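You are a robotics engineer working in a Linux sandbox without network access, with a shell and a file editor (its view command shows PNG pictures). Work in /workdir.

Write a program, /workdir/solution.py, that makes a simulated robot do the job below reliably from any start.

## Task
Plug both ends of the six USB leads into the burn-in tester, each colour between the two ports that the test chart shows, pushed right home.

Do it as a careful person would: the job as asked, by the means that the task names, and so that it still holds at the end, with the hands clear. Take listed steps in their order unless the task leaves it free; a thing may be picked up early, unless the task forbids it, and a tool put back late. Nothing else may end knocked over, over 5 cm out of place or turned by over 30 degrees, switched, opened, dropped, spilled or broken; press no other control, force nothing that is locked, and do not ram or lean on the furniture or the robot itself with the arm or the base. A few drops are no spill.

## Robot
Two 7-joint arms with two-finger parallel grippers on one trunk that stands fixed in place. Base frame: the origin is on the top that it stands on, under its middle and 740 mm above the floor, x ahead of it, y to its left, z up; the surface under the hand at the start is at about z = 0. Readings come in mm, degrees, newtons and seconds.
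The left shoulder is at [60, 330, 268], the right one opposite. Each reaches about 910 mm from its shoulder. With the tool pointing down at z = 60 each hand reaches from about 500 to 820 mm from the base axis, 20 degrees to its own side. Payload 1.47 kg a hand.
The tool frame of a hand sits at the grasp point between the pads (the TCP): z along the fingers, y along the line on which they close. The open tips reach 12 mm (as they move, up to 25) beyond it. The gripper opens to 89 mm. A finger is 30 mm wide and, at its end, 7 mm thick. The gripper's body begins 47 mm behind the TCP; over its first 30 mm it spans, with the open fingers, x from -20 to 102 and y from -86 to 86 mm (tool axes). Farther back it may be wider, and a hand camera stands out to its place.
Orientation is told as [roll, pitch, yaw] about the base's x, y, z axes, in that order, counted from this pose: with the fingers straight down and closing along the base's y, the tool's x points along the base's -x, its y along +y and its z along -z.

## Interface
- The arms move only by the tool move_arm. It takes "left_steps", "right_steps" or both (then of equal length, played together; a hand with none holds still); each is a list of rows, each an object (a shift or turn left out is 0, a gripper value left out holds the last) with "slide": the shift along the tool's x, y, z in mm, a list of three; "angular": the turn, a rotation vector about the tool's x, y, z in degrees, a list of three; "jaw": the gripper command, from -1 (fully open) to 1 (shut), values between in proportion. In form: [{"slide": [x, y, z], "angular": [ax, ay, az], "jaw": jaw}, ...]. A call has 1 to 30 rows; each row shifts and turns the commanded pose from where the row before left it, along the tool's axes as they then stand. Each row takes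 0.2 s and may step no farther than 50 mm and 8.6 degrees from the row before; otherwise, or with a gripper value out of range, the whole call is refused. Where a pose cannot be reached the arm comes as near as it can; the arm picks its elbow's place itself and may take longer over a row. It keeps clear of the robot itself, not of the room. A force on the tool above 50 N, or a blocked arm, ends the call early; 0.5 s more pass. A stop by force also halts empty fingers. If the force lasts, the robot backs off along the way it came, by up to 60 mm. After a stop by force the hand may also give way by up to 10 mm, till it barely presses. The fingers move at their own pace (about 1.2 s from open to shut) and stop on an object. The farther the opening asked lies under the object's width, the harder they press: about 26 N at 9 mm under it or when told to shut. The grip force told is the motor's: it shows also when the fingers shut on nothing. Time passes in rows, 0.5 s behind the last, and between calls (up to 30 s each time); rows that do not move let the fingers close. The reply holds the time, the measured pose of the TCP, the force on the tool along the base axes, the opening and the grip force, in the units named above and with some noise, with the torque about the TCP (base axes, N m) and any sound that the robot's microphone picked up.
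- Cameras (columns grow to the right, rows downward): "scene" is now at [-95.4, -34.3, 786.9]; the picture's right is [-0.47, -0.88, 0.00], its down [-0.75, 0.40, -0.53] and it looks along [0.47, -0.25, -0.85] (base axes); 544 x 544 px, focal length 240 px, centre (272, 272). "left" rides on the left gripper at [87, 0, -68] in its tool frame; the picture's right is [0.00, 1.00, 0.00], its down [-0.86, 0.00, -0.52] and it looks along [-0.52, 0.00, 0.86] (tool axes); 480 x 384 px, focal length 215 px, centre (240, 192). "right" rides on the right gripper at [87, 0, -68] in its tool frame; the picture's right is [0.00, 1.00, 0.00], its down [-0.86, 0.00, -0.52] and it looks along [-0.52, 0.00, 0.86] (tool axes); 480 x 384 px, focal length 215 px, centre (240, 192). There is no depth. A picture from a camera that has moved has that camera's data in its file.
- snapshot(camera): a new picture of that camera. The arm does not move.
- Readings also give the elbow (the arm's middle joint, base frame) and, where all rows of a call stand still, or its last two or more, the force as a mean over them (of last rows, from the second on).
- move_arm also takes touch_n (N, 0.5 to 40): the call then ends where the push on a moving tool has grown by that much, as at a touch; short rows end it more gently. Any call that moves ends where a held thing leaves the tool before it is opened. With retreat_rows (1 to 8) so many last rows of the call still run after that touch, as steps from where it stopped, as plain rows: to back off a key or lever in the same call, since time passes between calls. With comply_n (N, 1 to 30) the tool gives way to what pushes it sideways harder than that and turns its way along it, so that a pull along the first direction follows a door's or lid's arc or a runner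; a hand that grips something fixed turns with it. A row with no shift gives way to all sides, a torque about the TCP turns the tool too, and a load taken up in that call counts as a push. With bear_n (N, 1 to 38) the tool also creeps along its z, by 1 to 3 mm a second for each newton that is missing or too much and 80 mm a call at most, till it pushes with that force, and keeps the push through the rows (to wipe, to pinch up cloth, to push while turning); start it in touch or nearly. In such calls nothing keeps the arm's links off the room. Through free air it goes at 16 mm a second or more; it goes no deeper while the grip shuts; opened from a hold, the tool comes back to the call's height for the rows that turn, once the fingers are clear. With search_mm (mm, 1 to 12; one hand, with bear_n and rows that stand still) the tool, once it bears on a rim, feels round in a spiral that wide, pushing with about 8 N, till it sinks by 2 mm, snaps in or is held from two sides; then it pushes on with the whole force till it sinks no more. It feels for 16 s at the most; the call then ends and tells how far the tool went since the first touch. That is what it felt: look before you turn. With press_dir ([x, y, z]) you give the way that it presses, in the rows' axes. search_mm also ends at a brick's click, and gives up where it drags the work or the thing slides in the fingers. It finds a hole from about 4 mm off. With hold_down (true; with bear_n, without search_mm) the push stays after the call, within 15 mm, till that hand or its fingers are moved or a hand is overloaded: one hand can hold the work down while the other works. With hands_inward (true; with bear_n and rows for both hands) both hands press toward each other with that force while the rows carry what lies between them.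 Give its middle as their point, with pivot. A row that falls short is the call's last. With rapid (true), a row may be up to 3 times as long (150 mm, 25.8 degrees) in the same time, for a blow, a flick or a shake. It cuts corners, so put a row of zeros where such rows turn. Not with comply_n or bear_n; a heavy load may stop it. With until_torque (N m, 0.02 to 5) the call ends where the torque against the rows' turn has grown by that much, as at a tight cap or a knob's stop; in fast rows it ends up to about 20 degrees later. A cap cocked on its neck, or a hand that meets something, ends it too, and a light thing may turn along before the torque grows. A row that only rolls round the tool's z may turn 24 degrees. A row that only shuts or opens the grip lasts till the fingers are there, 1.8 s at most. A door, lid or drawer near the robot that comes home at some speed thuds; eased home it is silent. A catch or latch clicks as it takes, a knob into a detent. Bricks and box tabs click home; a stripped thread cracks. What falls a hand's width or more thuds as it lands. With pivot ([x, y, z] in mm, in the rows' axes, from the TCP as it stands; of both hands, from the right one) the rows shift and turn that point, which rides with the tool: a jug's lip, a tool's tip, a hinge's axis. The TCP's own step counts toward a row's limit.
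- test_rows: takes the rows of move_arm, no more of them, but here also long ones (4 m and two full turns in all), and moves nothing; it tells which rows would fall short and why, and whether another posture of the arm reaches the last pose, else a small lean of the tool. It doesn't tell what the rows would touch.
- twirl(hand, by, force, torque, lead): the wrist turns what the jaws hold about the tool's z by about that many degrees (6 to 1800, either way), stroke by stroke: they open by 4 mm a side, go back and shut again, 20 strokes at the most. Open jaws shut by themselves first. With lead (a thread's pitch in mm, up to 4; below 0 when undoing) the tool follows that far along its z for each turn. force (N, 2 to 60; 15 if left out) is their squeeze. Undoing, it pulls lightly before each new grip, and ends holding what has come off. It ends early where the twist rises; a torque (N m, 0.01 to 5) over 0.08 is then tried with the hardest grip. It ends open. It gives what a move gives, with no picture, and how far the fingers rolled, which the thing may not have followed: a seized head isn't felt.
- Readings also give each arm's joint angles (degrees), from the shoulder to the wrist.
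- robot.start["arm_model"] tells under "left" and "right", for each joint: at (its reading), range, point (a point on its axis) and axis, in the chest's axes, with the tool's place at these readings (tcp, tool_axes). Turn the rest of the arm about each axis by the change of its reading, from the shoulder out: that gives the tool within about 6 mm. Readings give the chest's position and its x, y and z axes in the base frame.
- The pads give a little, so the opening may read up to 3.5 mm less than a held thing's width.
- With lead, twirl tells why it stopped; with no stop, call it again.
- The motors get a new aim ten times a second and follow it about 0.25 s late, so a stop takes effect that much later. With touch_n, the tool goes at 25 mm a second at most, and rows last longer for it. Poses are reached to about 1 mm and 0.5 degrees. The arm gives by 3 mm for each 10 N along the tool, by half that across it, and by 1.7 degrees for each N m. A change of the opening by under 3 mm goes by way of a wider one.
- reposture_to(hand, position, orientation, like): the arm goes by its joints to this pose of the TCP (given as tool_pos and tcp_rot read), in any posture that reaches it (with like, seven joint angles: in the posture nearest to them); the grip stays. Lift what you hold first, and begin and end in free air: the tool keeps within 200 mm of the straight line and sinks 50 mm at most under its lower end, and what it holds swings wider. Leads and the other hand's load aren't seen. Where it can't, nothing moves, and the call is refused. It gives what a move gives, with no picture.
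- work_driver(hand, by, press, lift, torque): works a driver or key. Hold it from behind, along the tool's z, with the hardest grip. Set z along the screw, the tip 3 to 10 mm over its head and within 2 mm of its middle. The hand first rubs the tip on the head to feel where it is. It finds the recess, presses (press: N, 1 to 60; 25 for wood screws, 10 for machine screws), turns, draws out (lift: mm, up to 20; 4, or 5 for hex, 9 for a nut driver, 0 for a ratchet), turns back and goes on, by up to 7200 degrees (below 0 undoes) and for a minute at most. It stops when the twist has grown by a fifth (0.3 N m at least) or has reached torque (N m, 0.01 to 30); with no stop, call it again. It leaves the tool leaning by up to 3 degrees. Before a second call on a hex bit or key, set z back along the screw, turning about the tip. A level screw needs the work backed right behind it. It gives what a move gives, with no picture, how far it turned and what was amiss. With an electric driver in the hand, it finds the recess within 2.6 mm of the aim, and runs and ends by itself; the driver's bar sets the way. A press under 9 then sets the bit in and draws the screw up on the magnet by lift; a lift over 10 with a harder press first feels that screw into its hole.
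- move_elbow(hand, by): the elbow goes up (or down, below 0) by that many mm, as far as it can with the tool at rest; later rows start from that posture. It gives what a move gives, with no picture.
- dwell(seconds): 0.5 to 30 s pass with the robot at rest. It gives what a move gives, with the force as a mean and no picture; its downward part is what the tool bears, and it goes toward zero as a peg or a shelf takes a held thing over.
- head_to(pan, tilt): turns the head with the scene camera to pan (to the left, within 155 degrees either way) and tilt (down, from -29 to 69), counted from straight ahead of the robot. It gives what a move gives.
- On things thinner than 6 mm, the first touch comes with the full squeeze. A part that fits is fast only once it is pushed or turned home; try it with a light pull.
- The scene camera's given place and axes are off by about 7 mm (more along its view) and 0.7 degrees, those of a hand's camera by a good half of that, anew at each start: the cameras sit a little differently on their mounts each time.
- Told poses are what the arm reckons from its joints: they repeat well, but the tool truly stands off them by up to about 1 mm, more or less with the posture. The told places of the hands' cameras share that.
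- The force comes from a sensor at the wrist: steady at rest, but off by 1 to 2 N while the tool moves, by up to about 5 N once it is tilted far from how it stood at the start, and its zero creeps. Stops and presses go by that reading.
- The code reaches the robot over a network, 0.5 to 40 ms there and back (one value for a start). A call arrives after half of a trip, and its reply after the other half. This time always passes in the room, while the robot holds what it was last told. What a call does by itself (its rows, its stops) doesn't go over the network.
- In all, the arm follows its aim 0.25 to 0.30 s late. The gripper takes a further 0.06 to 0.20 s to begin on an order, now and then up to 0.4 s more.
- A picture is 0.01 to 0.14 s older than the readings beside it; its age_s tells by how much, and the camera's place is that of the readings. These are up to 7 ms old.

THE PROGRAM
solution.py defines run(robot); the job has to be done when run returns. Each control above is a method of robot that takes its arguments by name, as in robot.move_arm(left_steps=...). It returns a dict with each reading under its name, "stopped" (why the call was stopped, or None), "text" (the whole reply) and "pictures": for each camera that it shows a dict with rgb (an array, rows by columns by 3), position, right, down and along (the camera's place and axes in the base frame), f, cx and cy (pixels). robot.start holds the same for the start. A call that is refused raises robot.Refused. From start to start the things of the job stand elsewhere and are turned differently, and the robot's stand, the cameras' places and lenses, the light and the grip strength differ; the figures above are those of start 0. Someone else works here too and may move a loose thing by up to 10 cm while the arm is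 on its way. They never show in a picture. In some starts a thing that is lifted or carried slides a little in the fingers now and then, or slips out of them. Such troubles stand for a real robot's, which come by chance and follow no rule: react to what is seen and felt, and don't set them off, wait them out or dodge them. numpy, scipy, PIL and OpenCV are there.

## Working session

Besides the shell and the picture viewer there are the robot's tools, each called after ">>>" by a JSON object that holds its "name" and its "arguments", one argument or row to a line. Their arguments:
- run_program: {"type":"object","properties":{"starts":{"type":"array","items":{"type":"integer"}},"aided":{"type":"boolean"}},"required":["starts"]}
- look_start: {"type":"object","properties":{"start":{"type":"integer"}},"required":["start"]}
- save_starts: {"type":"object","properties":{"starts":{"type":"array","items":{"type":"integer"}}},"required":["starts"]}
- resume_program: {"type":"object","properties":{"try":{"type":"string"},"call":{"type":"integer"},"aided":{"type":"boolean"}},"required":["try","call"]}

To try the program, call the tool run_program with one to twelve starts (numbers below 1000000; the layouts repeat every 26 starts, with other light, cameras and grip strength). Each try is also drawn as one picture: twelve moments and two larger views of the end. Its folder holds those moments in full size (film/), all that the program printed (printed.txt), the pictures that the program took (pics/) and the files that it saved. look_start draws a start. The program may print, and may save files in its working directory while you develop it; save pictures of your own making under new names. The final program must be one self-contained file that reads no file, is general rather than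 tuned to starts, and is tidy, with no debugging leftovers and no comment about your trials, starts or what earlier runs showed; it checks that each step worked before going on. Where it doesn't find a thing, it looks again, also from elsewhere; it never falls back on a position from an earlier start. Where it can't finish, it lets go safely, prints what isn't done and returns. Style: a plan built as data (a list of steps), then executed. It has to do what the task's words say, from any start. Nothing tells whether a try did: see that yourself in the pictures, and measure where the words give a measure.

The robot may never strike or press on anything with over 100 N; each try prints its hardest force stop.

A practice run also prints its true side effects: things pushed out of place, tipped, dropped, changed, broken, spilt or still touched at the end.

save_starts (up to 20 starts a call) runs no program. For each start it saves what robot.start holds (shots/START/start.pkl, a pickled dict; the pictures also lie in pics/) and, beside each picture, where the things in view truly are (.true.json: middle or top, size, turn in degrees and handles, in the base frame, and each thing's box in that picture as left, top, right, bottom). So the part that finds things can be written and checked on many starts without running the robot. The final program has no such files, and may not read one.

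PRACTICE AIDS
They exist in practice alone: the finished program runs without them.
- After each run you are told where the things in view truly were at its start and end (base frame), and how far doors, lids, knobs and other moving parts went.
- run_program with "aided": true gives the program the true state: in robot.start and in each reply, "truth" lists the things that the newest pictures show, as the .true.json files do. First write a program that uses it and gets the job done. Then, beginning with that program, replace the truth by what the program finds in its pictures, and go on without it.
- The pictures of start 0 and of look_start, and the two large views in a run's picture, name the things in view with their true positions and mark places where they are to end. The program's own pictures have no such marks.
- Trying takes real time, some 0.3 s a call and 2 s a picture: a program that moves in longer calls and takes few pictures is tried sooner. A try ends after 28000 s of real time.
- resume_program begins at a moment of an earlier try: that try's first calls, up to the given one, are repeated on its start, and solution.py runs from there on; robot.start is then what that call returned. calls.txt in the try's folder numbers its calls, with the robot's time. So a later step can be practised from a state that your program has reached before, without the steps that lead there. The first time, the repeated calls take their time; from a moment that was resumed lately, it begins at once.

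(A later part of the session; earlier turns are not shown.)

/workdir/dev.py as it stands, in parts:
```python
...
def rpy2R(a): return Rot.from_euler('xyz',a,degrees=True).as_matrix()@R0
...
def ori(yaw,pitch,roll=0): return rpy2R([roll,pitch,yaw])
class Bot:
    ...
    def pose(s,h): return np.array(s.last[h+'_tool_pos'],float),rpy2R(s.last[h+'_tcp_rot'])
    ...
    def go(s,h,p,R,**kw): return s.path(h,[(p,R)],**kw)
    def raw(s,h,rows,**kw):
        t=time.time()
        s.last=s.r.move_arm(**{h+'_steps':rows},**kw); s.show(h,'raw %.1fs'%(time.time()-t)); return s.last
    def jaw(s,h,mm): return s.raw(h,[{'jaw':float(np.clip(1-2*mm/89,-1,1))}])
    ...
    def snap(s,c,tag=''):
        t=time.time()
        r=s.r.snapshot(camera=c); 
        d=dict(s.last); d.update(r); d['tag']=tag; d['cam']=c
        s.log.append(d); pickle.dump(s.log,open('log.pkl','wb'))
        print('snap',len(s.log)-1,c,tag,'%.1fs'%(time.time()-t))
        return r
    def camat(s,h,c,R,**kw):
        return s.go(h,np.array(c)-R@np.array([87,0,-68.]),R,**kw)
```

View /workdir/tmp/a.png

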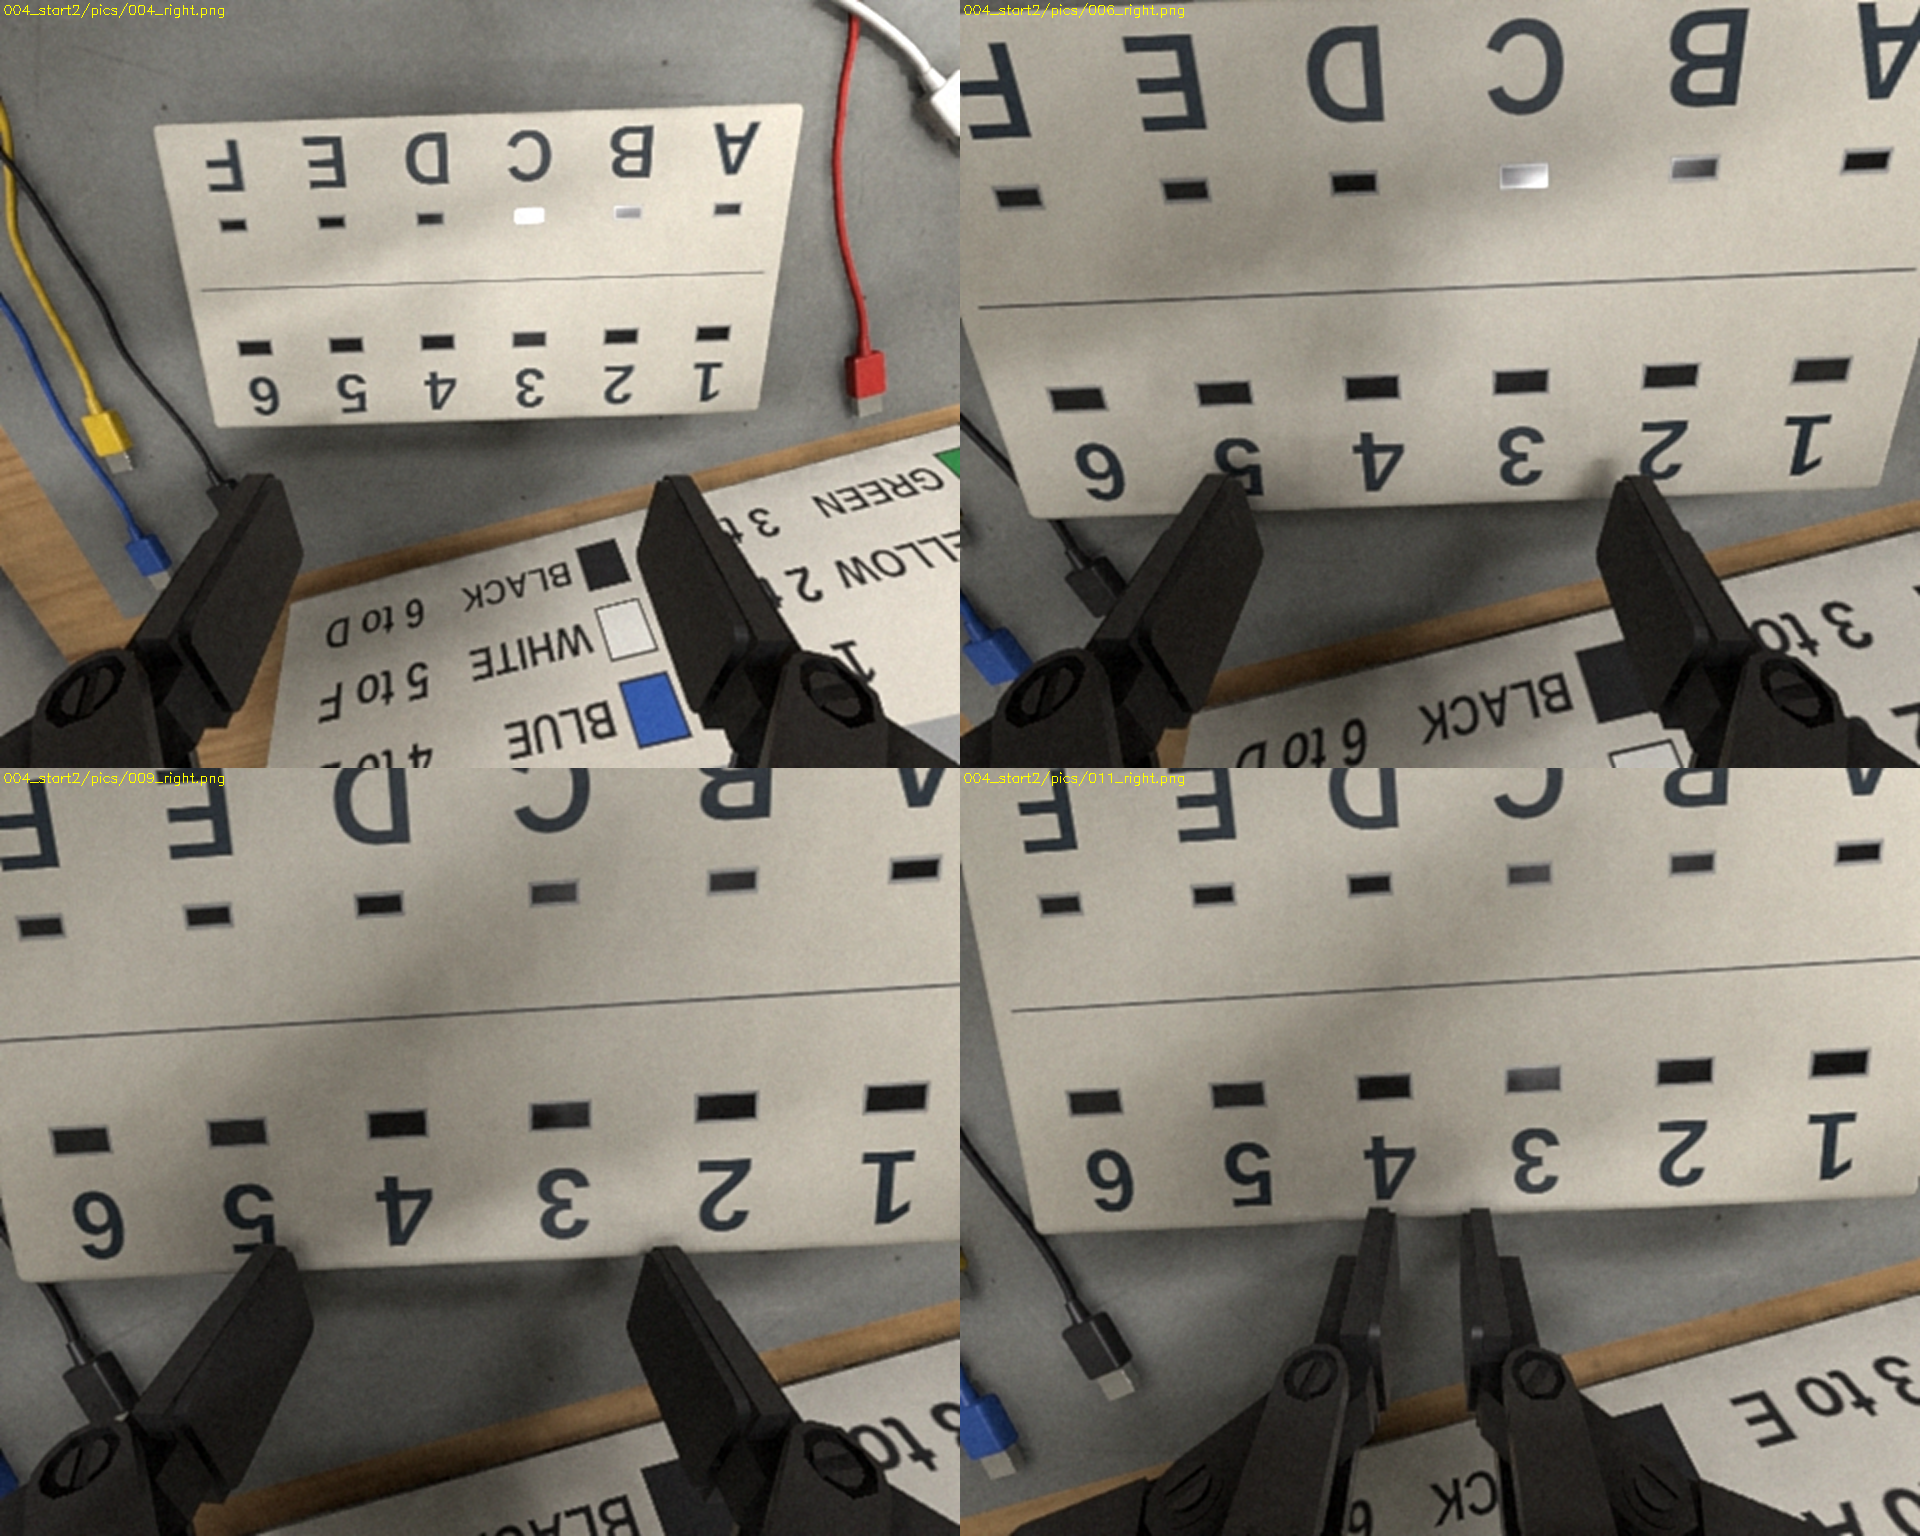

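View /workdir/tmp/b.png

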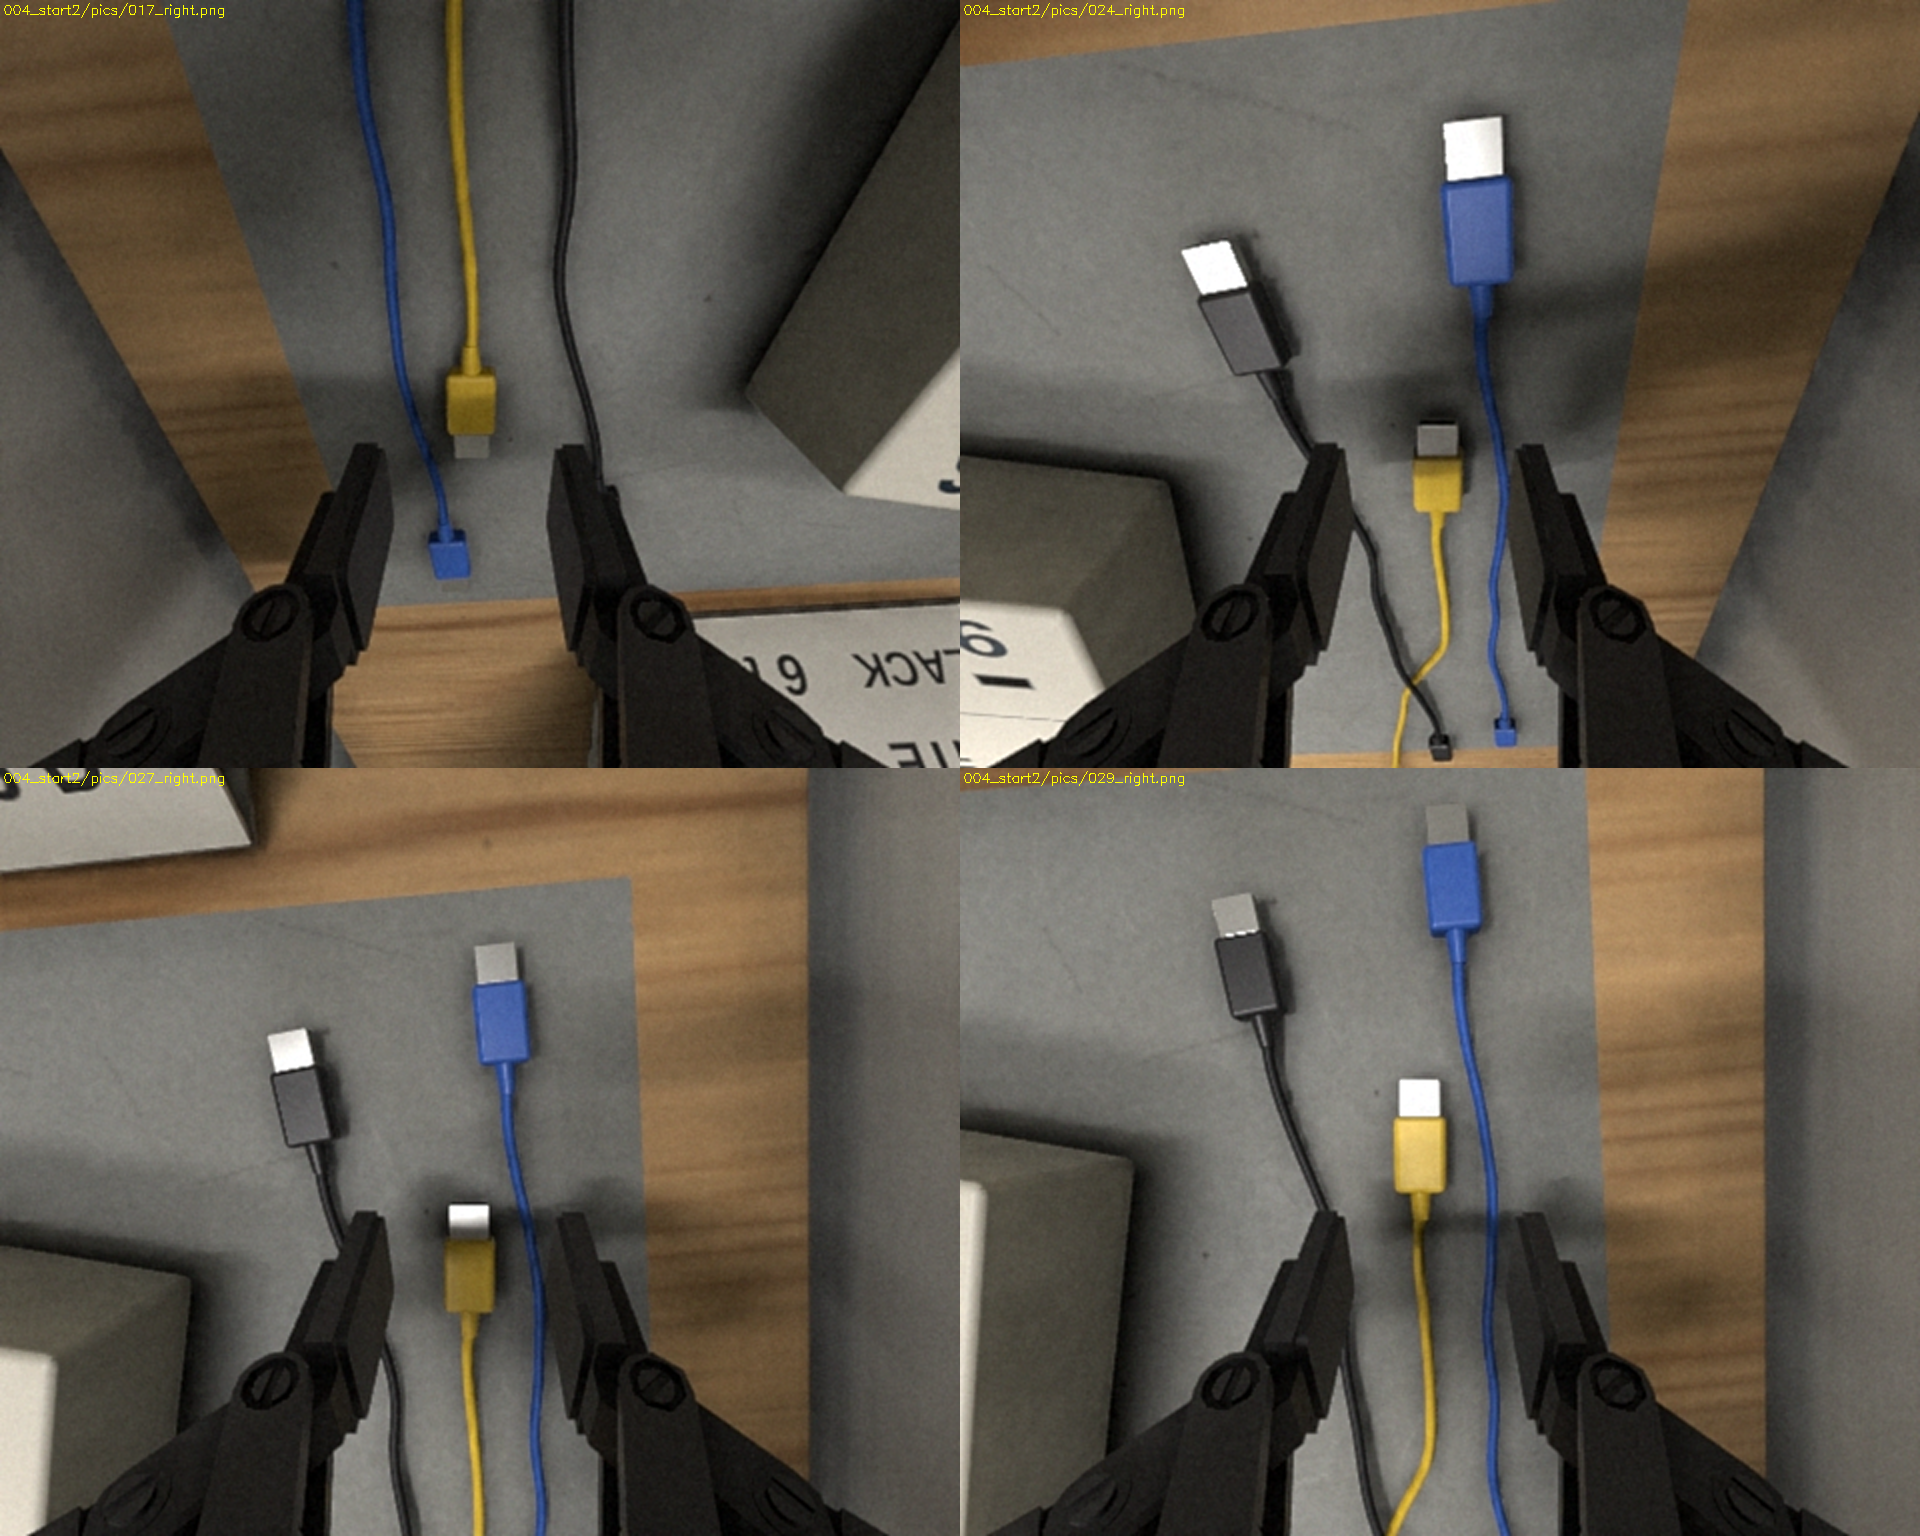

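View /workdir/runs/004_start2/film.png

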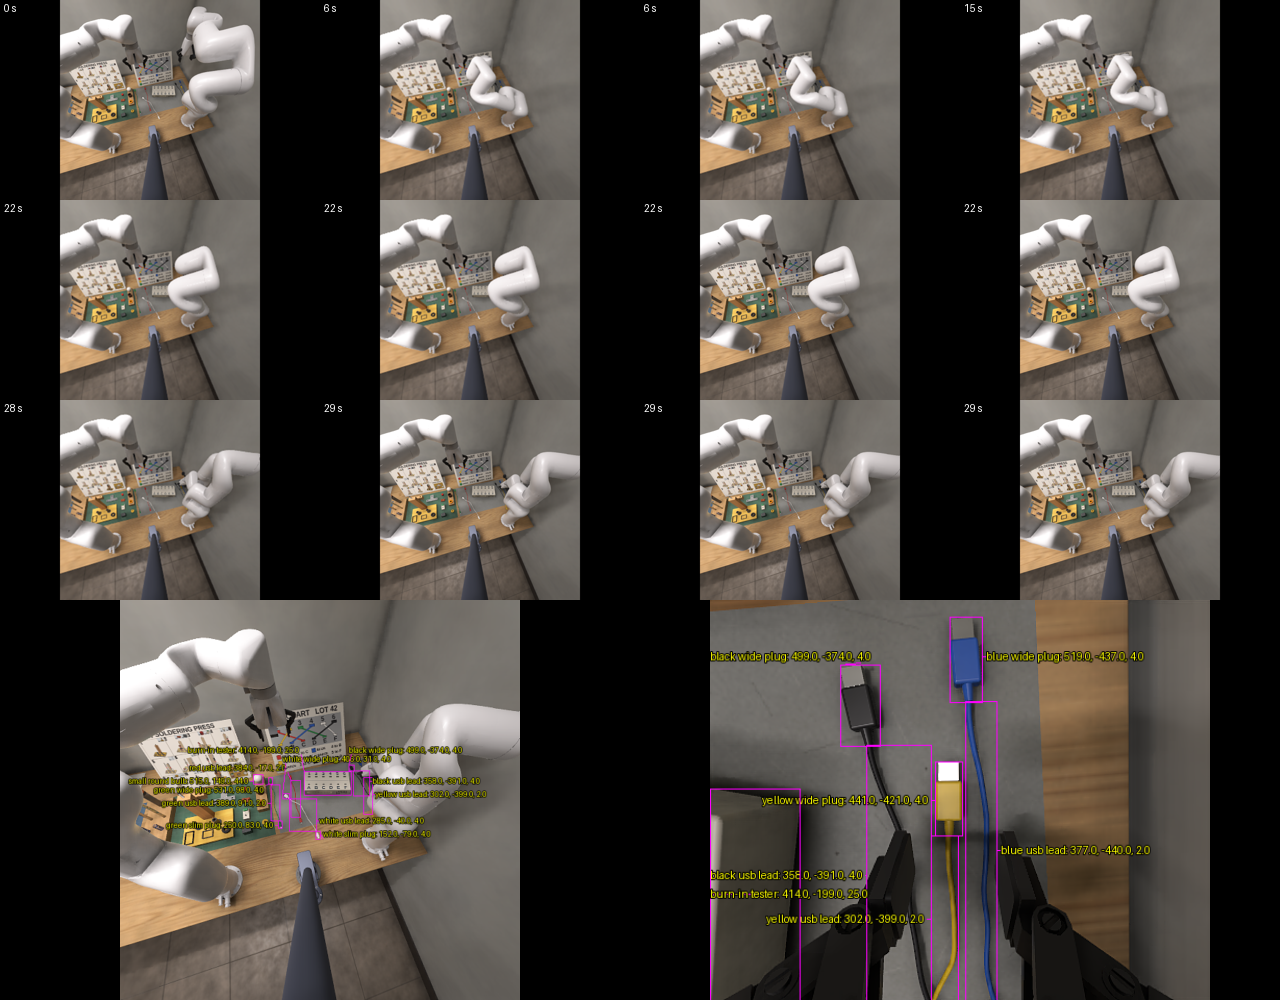

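```bash
cd /workdir; cat > an.py <<'E'
import numpy as np, pickle, cv2
from dev import *
def proj(p,X):
    d=np.asarray(X,float)-p['position']; z=d@p['along']
    return np.stack([p['cx']+p['f']*(d@p['right'])/z,p['cy']+p['f']*(d@p['down'])/z],-1)
def ray(p,uv):
    uv=np.asarray(uv,float)
    return p['along']+((uv[...,0]-p['cx'])/p['f'])[...,None]*p['right']+((uv[...,1]-p['cy'])/p['f'])[...,None]*p['down']
def onz(p,uv,z):
    r=ray(p,uv); return p['position']+r*((z-p['position'][2])/r[...,2])[...,None]
def rect(p,o,a,b,W,H,res):
    i,j=np.meshgrid((np.arange(int(W*res))+.5)/res-W/2,(np.arange(int(H*res))+.5)/res-H/2)
    X=np.asarray(o,float)+i[...,None]*np.asarray(a)+j[...,None]*np.asarray(b)
    uv=(proj(p,X)-.5).astype(np.float32)
    return cv2.remap(p['rgb'],uv[...,0],uv[...,1],cv2.INTER_CUBIC)
def save(f,im): cv2.imwrite(f,np.ascontiguousarray(im[...,::-1]) if im.ndim==3 else im)
E
python3 -c "
from an import *
L=pickle.load(open('runs/004_start2/log.pkl','rb'))
a=np.radians(-105);u=np.array([np.cos(a),np.sin(a),0]);v=np.array([-np.sin(a),np.cos(a),0])
ims=[]
for k in (0,1):
    p=L[k]['pictures']['right']; im=rect(p,[414,-199,50],u,-v,260,140,3)
    for x in range(10,260,20): im[:,x*3]=(255,0,0)
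    for y in range(10,140,20): im[y*3]=(255,0,0)
    ims.append(im)
save('tmp/a.png',np.hstack(ims))
for d in L:
    if d['cam']!='right':continue
    p=d['pictures']['right'];R=rpy2R(d['right_tcp_rot'])
    print(np.round(R.T@(p['position']-d['right_tool_pos']),1),np.round(R.T@p['along'],3),np.round(R.T@p['right'],3),p['f'],p['age_s'])
import glob
ims=[]
for s in range(26):
    if s==17: continue
    d=pickle.load(open(f'shots/{s}/start.pkl','rb'))
    p=d['pictures']['right'];R=rpy2R(d['right_tcp_rot'])
    print(s,np.round(R.T@(p['position']-d['right_tool_pos']),1),np.round(R.T@p['along'],3),np.round(R.T@p['right'],3),p['f'],d['pictures']['scene']['position'],d['pictures']['scene']['f'])
    if s in(3,4,6):
        im=rect(p,[350,-500,0],[0,-1,0],[-1,0,0],900,900,.7)
        for x in range(50,900,100): im[:,int(x*.7)]=(255,0,0); im[int(x*.7)]=(255,0,0)
        ims.append(im)
save('tmp/b.png',np.hstack(ims))
"
```

```text
[ 85.1   0.7 -66.5] [-0.516 -0.001  0.857] [0.001 1.    0.001] 215.4 0.029
[ 85.8   0.6 -66.4] [-0.517 -0.002  0.856] [-0.     1.     0.002] 215.4 0.017
[ 86.    0.7 -66.3] [-0.517 -0.001  0.856] [-0.     1.     0.001] 215.4 0.046
[ 85.5   0.7 -66.6] [-0.517  0.     0.856] [-0.  1. -0.] 215.4 0.037
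[ 85.8   0.6 -66.8] [-0.517 -0.002  0.856] [-0.001  1.     0.002] 215.4 0.019
[ 85.6   0.8 -66.7] [-0.516 -0.001  0.857] [-0.001  1.     0.   ] 215.4 0.036
[ 86.2   0.8 -66.2] [-0.517 -0.002  0.856] [-0.     1.     0.002] 215.4 0.03
[ 86.8  -0.4 -66.3] [-0.518  0.001  0.855] [ 0.     1.    -0.001] 215.4 0.044
[ 86.4  -0.1 -66.4] [-0.518  0.001  0.855] [ 0.001  1.    -0.   ] 215.4 0.043
[ 86.1  -0.2 -66.2] [-0.518  0.001  0.855] [-0.     1.    -0.001] 215.4 0.021
0 [ 86.3  -1.  -66.1] [-0.517  0.002  0.856] [ 0.002  1.    -0.001] 215.4 [-95.4 -34.3 786.9] 240.1
1 [ 86.2   0.5 -66.8] [-0.517  0.     0.856] [0.002 1.    0.001] 215.4 [-96.6 -37.8 787.7] 278.2
2 [ 85.9   0.4 -66.4] [-0.516 -0.001  0.856] [0.001 1.    0.002] 215.4 [-92.1 -18.3 784. ] 230.5
3 [ 86.9  -0.3 -66.6] [-0.517 -0.001  0.856] [-0.     1.     0.001] 215.4 [-89.6 -31.4 791.3] 252.3
4 [ 85.8  -0.1 -66.1] [-0.518 -0.     0.855] [0.    1.    0.001] 215.4 [-111.5  -52.9  785.5] 266.7
5 [ 86.    0.  -66.6] [-0.518  0.     0.855] [-0.  1. -0.] 215.4 [-103.3  -44.9  786. ] 248.8
6 [ 86.1  -0.6 -66.3] [-0.517 -0.001  0.856] [-0.001  1.     0.001] 215.4 [-108.   -45.   782.5] 235.2
7 [ 86.6  -0.5 -66.1] [-0.516  0.     0.857] [ 0.  1. -0.] 215.4 [-94.3 -25.6 784.3] 248.5
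8 [ 86.8   1.1 -66.3] [-0.516 -0.001  0.857] [-0.002  1.    -0.   ] 215.4 [-100.5  -32.9  781.9] 264.3
9 [ 86.1   0.7 -66.4] [-0.518  0.002  0.856] [ 0.001  1.    -0.001] 215.4 [-97.2 -26.6 782.2] 223.3
10 [ 86.3   0.5 -66.5] [-0.517 -0.001  0.856] [-0.002  1.     0.   ] 215.4 [-91.4 -22.2 785.9] 263.4
11 [ 85.9   0.1 -66.3] [-0.516 -0.     0.856] [-0.001  1.    -0.   ] 215.4 [-93.4 -30.5 787. ] 259.8
12 [ 87.4  -0.3 -66.1] [-0.517  0.001  0.856] [ 0.001  1.    -0.   ] 215.4 [-91.1 -17.7 784.9] 242.9
13 [ 86.2   0.8 -66.2] [-0.517 -0.     0.856] [0.    1.    0.001] 215.4 [-97.9 -32.  783.7] 227.5
14 [ 86.1  -0.3 -66.4] [-0.518  0.     0.856] [-0.     1.    -0.001] 215.4 [-109.5  -45.7  782. ] 262.4
15 [ 85.7  -0.2 -66.2] [-0.518  0.     0.856] [-0.  1. -0.] 215.4 [-110.6  -40.1  778.2] 226.5
16 [ 86.8   0.5 -66.7] [-0.517 -0.001  0.856] [-0.001  1.     0.001] 215.4 [-94.2 -31.7 786.8] 241.4
18 [ 85.9   0.2 -66.9] [-0.517 -0.001  0.856] [0.001 1.    0.002] 215.4 [-101.8  -33.8  781.3] 281.6
19 [ 86.8   0.7 -66.9] [-0.516 -0.     0.857] [-0.001  1.     0.   ] 215.4 [-101.6  -56.1  796. ] 206.2
20 [ 86.2  -1.  -66.1] [-0.517  0.     0.856] [0.001 1.    0.001] 215.4 [-110.2  -43.9  780.5] 209.7
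21 [ 86.8  -0.5 -66.9] [-0.517  0.001  0.856] [ 0.     1.    -0.001] 215.4 [-96.5 -33.4 785.5] 278.0
22 [ 86.9  -0.2 -66.4] [-0.518 -0.     0.855] [0.001 1.    0.001] 215.4 [-101.1  -52.   793. ] 223.6
23 [ 85.6  -0.6 -66.2] [-0.517 -0.001  0.856] [-0.001  1.     0.   ] 215.4 [-92.9 -31.4 787.9] 256.8
24 [ 86.8   0.5 -66.3] [-0.517  0.001  0.856] [ 0.     1.    -0.001] 215.4 [-96.1 -23.9 780.1] 233.0
25 [ 87.3   0.  -66.5] [-0.518  0.001  0.855] [-0.     1.    -0.002] 215.4 [-110.2  -45.8  781.6] 226.2
```

View /workdir/tmp/a.png

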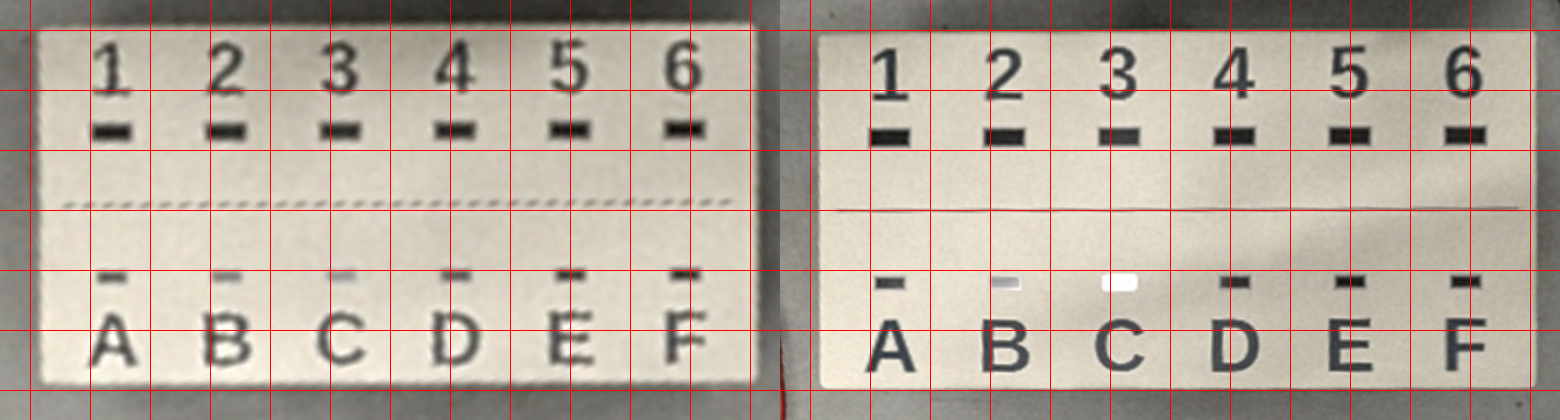

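View /workdir/tmp/b.png

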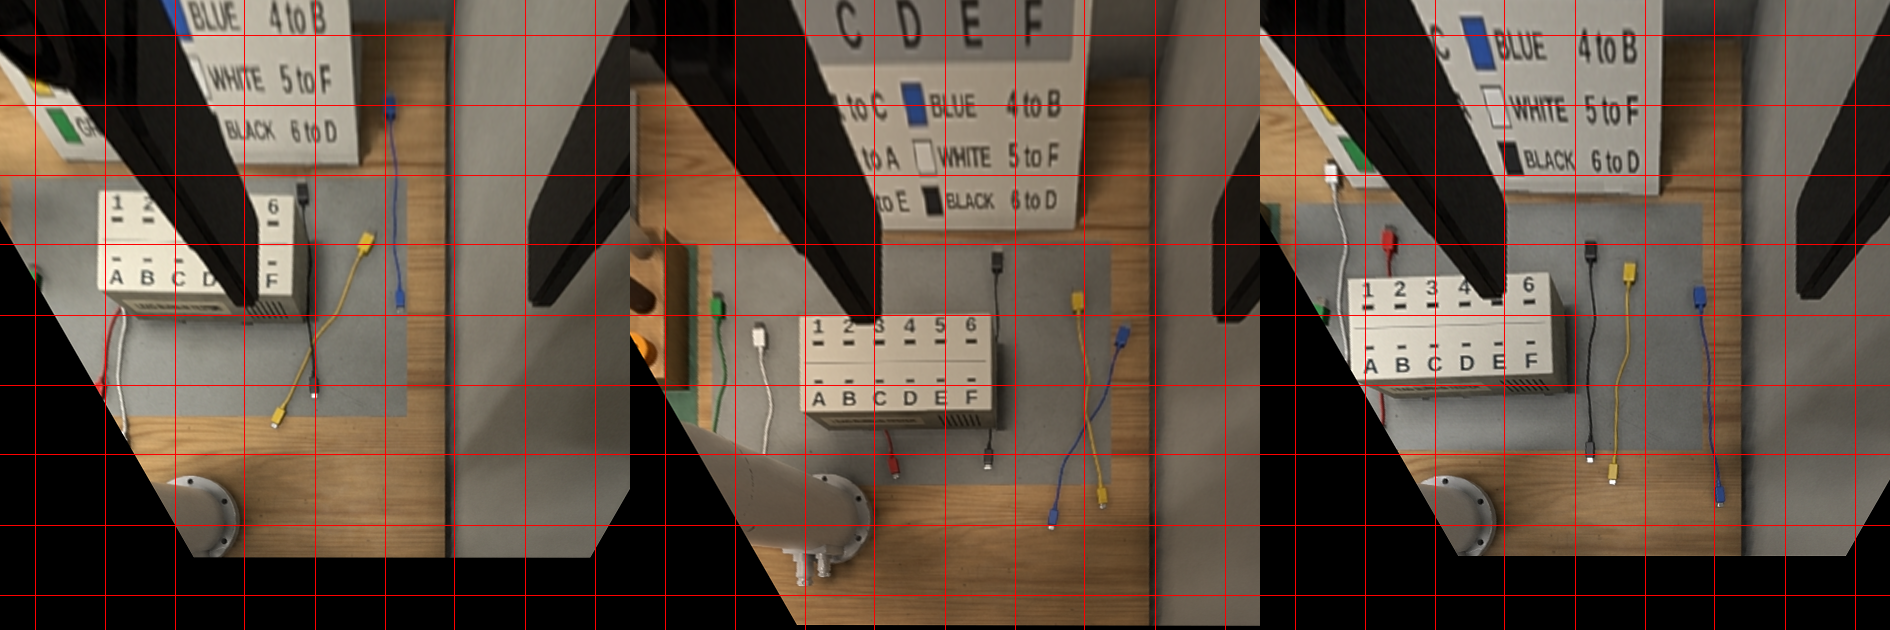

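```bash
cd /workdir; cat > exp.py <<'E'
def tr(r,key):
    for t in r['truth']:
        if key in t['name']: print('   T',t['name'],t['centre'],t.get('yaw'),t.get('tilt'),t.get('foot_top_z'),t.get('top_z'))
def run(robot):
    b=Bot(robot); h='right'
    b.camat('left',[380,170,400],ori(-90,0))
    b.camat('left',[380,220,190],ori(-90,-35))
    b.go(h,[380,-200,250],ori(90,0),jaw=1-2*22/89)
    b.go(h,[500,-50,150],ori(181,0))
    for ph in (0,20,45,60):
        b.go(h,[500,-50,40],ori(181,ph))
        b.go(h,[500,-50,10],ori(181,ph),step=1.5,touch_n=3)
        b.go(h,[500,-50,40],ori(181,ph))
    ph=50;R=ori(181,ph)
    b.go(h,[496,-16.5,50],R); b.snap(h)
    b.go(h,[496,-16.5,10],R,step=2,touch_n=3)
    p,_=b.pose(h); b.go(h,p+[0,0,2],R)
    b.jaw(h,0); tr(b.snap(h),'red');tr(b.snap('left'),'red')
    p,Rg=b.pose(h)
    tip=Rg.T@(np.array([526+17.5,-15.7,4.3])-p); print('tip',tip)
    b.go(h,p+[0,0,70],R); tr(b.snap('left'),'red')
    a=np.radians(-105);u=np.array([np.cos(a),np.sin(a),0]);v=np.array([-np.sin(a),np.cos(a),0])
    port=np.array([414,-199,50])-95*u+24*v
    Ri=ori(165,ph-90)
    b.go(h,port+[0,0,25]-Ri@tip,Ri,step=15,turn=5); tr(b.snap(h),'red');tr(b.snap('left'),'red')
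    b.go(h,port+[0,0,3]-Ri@tip,Ri); tr(b.snap(h),'red')
    b.go(h,port+[0,0,-14]-Ri@tip,Ri,step=1,touch_n=3); tr(b.snap(h),'red')
    r=b.raw(h,[{}]*5,bear_n=20,search_mm=4,press_dir=(Ri.T@[0,0,-1]).tolist()); print(r['text'][:600],[k for k in r if not k.startswith(('left','right'))]); tr(b.snap(h),'red')
    b.jaw(h,24)
    p,_=b.pose(h); b.go(h,p-Ri[:,2]*80,Ri); tr(b.snap(h),'red');tr(b.snap('left'),'red')
    b.go(h,[400,-130,250],ori(165,10)); tr(b.snap(h),'red')
E
cat dev.py exp.py > solution.py; cat > show.py <<'E'
import sys,pickle,cv2,numpy as np,glob
run=sorted(glob.glob('runs/%s*'%sys.argv[1]))[-1]
L=pickle.load(open(run+'/log.pkl','rb'))
cols=int(sys.argv[2]);s=float(sys.argv[3]); idx=[int(a) for a in sys.argv[4:]] or range(len(L))
ims=[]
for k in idx:
    d=L[k];p=d['pictures'][d['cam']];im=p['rgb'][...,::-1].copy()
    if d['cam']=='left' and p['down'][2]>0: im=im[::-1,::-1].copy()
    im=cv2.resize(im,(int(480*s),int(384*s)),interpolation=cv2.INTER_CUBIC)
    cv2.putText(im,f"{k} {d['tag']}",(3,14),0,.5,(0,255,255),1); ims.append(im)
while len(ims)%cols: ims.append(ims[0]*0)
cv2.imwrite('tmp/a.png',np.vstack([np.hstack(ims[i:i+cols]) for i in range(0,len(ims),cols)]))
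E
```

```text
(no output)
```

>>> {"name": "run_program", "arguments": {
  "starts": [2],
  "aided": true
}}

```text
start 2: the program ran to its end; ended at 66 s after 40 calls; force stops 0; side effects: none; picture: runs/005_start2/film.png
truly, at the start (base frame, mm): red usb lead middle [384.0, -17.0, 2.0]; red wide plug middle [526.0, -16.0, 4.0], turned -89.0 degrees; yellow usb lead middle [302.0, -399.0, 2.0]; yellow wide plug middle [441.0, -421.0, 4.0], turned -95.0 degrees; green usb lead middle [389.0, 91.0, 2.0]; green wide plug middle [531.0, 98.0, 4.0], turned -87.0 degrees; green slim plug middle [250.0, 83.0, 4.0], turned -87.0 degrees; blue usb lead middle [377.0, -440.0, 2.0]; blue wide plug middle [519.0, -437.0, 4.0], turned -89.0 degrees; white usb lead middle [285.0, -40.0, 4.0]; white wide plug middle [406.0, 31.0, 4.0], turned -55.0 degrees; white slim plug middle [152.0, -79.0, 4.0], turned -82.0 degrees; black usb lead middle [358.0, -391.0, 4.0]; black wide plug middle [499.0, -374.0, 4.0], turned -84.0 degrees; small round bulb middle [515.0, 149.0, 44.0], turned -90.0 degrees; plug-in lamp holder middle [445.0, 149.0, 39.0], turned -90.0 degrees
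truly, at the end (base frame, mm): red usb lead middle [388.0, -83.0, 78.0]; red wide plug middle [463.0, -103.0, 68.0], turned -96.0 degrees; red slim plug middle [288.0, -34.0, 6.0], turned -120.0 degrees; yellow usb lead middle [302.0, -399.0, 2.0]; yellow wide plug middle [441.0, -421.0, 4.0], turned -95.0 degrees; yellow slim plug middle [166.0, -366.0, 4.0], turned -101.0 degrees; green usb lead middle [389.0, 91.0, 2.0]; green wide plug middle [531.0, 98.0, 4.0], turned -87.0 degrees; green slim plug middle [250.0, 83.0, 4.0], turned -87.0 degrees; blue usb lead middle [377.0, -440.0, 2.0]; blue wide plug middle [519.0, -437.0, 4.0], turned -89.0 degrees; blue slim plug middle [237.0, -442.0, 4.0], turned -89.0 degrees; white usb lead middle [286.0, -39.0, 9.0]; white wide plug middle [407.0, 30.0, 4.0], turned -54.0 degrees; white slim plug middle [154.0, -78.0, 4.0], turned -80.0 degrees; black usb lead middle [358.0, -391.0, 4.0]
89, 2, 87, 38] stopped in row 3 (right hand): the force on the tool changed by as much as was asked; the commanded pose now lies on the row's line, as far along as the tool got
snap 7 right  0.4s
   T red usb lead [385.0, -89.0, 78.0] None None None 119.0
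   T red wide plug [462.0, -109.0, 68.0] -107.0 14 [49.0, 87.0] None
   T red slim plug [288.0, -34.0, 6.0] -119.0 70 [-2.0, 14.0] None
raw 20.8s t 60.8 r [489.2, -116.1, 98.1] [0.0, -40.1, 168.7] F [0.6, -0.6, 7.6] w 1.7 27.8 q [-7, 44, 33, 86, 0, 89, 36] 
time_s: 60.8
left_tool_pos: [380.6, 84.0, 320.1]
left_tcp_rot: [0.4, -2.7, -89.9]
left_wrist_force: [0.3, -0.4, 0.0]
left_mean force: [0.14, -0.4, 0.08]
left_moment: [0.06, 0.05, -0.02]
left_width: 88.7
left_gripper_force: 0.1
left_joint angles: [-26.4, 86.0, 134.2, 111.3, -66.8, 125.8, -175.3]
left_elbow: [336.0, 425.0, 325.0]
right_tool_pos: [489.2, -116.1, 98.1]
right_tcp_rot: [0.0, -40.1, 168.7]
right_wrist_force: [0.6, -0.6, 7.6]
right_mean force: [0.45, -0.48, 7.49]
right_moment: [0.05, 0.2, 0.01]
right_width: 1.7
right_gripper_force: 27.8
right_joint angles: [-7.2, 43.8, 33.1, 86.2, 0.2 ['stopped', 'text', 'time_s', 'the right tool went since the first touch', 'chest position', 'chest axes', 'head pan, tilt', 'stops so far', 'truth', 'pictures']
snap 8 right  0.6s
   T red usb lead [386.0, -91.0, 75.0] None None None 116.0
   T red wide plug [461.0, -106.0, 68.0] -91.0 16 [49.0, 87.0] None
   T red slim plug [288.0, -34.0, 6.0] -120.0 70 [-2.0, 14.0] None
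raw 2.2s t 63.1 r [489.4, -116.1, 99.3] [-0.1, -40.1, 168.7] F [0.0, -0.1, -0.1] w 23.5 0.0 q [-7, 44, 33, 86, 0, 89, 36] 
mv 0.8s t 64.1 r [536.4, -129.9, 155.5] [0.2, -39.8, 164.5] F [-0.1, 0.0, 0.0] w 23.5 0.0 q [-6, 47, 32, 69, 1, 101, 39] 
snap 9 right  0.4s
   T red usb lead [388.0, -83.0, 78.0] None None None 121.0
   T red wide plug [463.0, -103.0, 68.0] -96.0 7 [50.0, 86.0] None
   T red slim plug [288.0, -34.0, 6.0] -120.0 70 [-2.0, 14.0] None
snap 10 left  0.4s
   T red usb lead [388.0, -83.0, 78.0] None None None 121.0
   T red wide plug [463.0, -103.0, 68.0] -96.0 7 [50.0, 86.0] None
   T red slim plug [288.0, -34.0, 6.0] -120.0 70 [-2.0, 14.0] None
mv 1.0s t 66.2 r [400.5, -130.6, 250.2] [0.2, 10.0, 165.1] F [0.0, -0.2, -0.2] w 23.5 0.1 q [-9, -26, 38, 135, 11, 59, 37] 
snap 11 right  0.5s
   T red usb lead [388.0, -83.0, 78.0] None None None 121.0
   T red wide plug [463.0, -103.0, 68.0] -96.0 7 [50.0, 86.0] None
   T red slim plug [288.0, -34.0, 6.0] -120.0 70 [-2.0, 14.0] None
```

```bash
cd /workdir; python3 show.py 0 4 0.9; head -c 3500 runs/005*/printed.txt
```

```text
mv 1.7s t 4.6 l [380.4, 83.1, 331.9] [0.2, -0.3, -90.0] F [0.5, -0.3, 0.3] w 88.7 0.1 q [-24, 83, 134, 108, -66, 128, -175] 
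mv 0.4s t 5.5 l [380.5, 83.8, 320.1] [0.5, -2.8, -90.1] F [0.1, -0.4, 0.2] w 88.7 0.0 q [-26, 86, 134, 111, -67, 126, -175] stopped in row 2 (left hand): the arm was blocked (forearm on something outside); the commanded pose is now the measured one
mv 1.9s t 9.3 r [380.6, -200.2, 249.5] [0.0, 0.2, 89.8] F [0.0, 0.1, 0.0] w 21.8 0.0 q [-27, -34, 41, 136, 23, 72, 92] 
mv 1.6s t 12.4 r [499.6, -49.1, 150.5] [0.1, -0.2, -178.8] F [-0.1, 0.1, 0.1] w 21.8 0.2 q [-16, 23, 53, 111, -22, 57, 47] 
mv 0.8s t 13.6 r [500.3, -50.3, 40.2] [-0.1, 0.1, -179.0] F [0.0, 0.0, -0.1] w 21.8 0.1 q [-8, 34, 43, 115, -33, 44, 54] 
mv 1.5s t 16.8 r [500.6, -50.3, 25.8] [-0.1, 0.2, -179.0] F [-0.3, 0.0, 0.7] w 21.8 0.1 q [-8, 36, 42, 115, -36, 42, 56] stopped in row 13 (right hand): the force on the tool changed by as much as was asked; the commanded pose now lies on the row's line, as far along as the tool got
mv 0.3s t 17.5 r [499.6, -49.9, 39.1] [-0.1, 0.1, -179.0] F [0.0, 0.2, -0.2] w 21.8 0.0 q [-8, 34, 44, 115, -34, 44, 55] 
mv 0.7s t 18.7 r [499.7, -50.2, 40.3] [0.0, 19.9, -179.2] F [0.1, 0.1, 0.0] w 21.8 0.1 q [3, 25, 30, 127, -60, 25, 82] 
mv 1.0s t 21.2 r [500.3, -49.4, 29.2] [0.0, 19.8, -179.1] F [-0.1, -0.1, 0.5] w 21.8 0.0 q [4, 26, 28, 126, -62, 24, 84] stopped in row 10 (right hand): the force on the tool changed by as much as was asked; the commanded pose now lies on the row's line, as far along as the tool got
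mv 0.4s t 22.0 r [499.1, -50.3, 39.1] [0.2, 20.2, -178.6] F [0.1, 0.2, -0.2] w 21.8 0.1 q [3, 25, 30, 127, -61, 24, 82] 
mv 0.6s t 23.4 r [500.9, -50.0, 41.3] [-0.7, 45.0, -179.6] F [0.3, -0.1, 0.0] w 21.8 0.1 q [17, 22, 20, 131, -114, 32, 139] 
mv 1.1s t 25.5 r [501.1, -49.6, 33.2] [0.3, 44.8, -179.0] F [0.0, 0.4, 0.3] w 21.8 0.0 q [18, 24, 20, 131, -114, 33, 138] stopped in row 8 (right hand): the force on the tool changed by as much as was asked; the commanded pose now lies on the row's line, as far along as the tool got
mv 0.6s t 27.0 r [499.4, -49.9, 39.8] [-0.1, 45.0, -179.0] F [0.0, -0.1, 0.0] w 21.8 0.0 q [18, 22, 20, 132, -113, 33, 138] 
mv 0.5s t 28.0 r [500.6, -49.2, 42.5] [-0.2, 60.0, -179.0] F [1.6, 0.6, 6.0] w 21.8 0.2 q [22, 25, 21, 136, -126, 52, 154] 
mv 0.7s t 29.2 r [500.3, -49.3, 42.5] [0.3, 59.8, -178.6] F [-0.3, 1.0, 1.0] w 21.8 0.0 q [22, 24, 21, 136, -126, 52, 154] stopped in row 3 (right hand): the force on the tool changed by as much as was asked; the commanded pose now lies on the row's line, as far along as the tool got
mv 0.6s t 29.9 r [500.4, -49.5, 42.7] [0.1, 60.3, -179.0] F [-0.1, 0.7, 5.6] w 21.8 0.0 q [22, 25, 22, 136, -126, 52, 154] 
mv 0.5s t 31.1 r [495.0, -17.8, 47.2] [-0.2, 50.1, -179.3] F [0.1, -0.1, 0.2] w 21.8 0.1 q [21, 24, 23, 130, -113, 41, 141] 
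snap 0 right  0.4s
mv 1.1s t 34.1 r [495.2, -16.4, 27.9] [-0.2, 50.1, -179.3] F [-0.7, -0.1, 0.7] w 21.8 0.1 q [22, 28, 23, 129, -116, 43, 144] stopped in row 12 (right hand): the force on the tool changed by as much as was asked; the commanded pose now lies on the row's line, as far along as the tool got
mv 0.4s t 35.0 r [495.5, -17.5, 29.9] [-0.3, 49.9, -179.1] F [0.0, -0.1, 0.0] w 21.8 0.0 q [21, 27, 23, 129, -116, 42, 144] 
raw 1.1s t 36.1 r [495.1, -17.3, 29.8] [-0.3, 50.0, -179.1] F [-0.3, 0.0, 0.7] w 1.7 27.8 q [21, 27, 23, 129, -116, 42, 144] 
snap 1 right  0.4s
   T red usb lead [386.0, -20.0, 3.0] None None None 5.0
   
```

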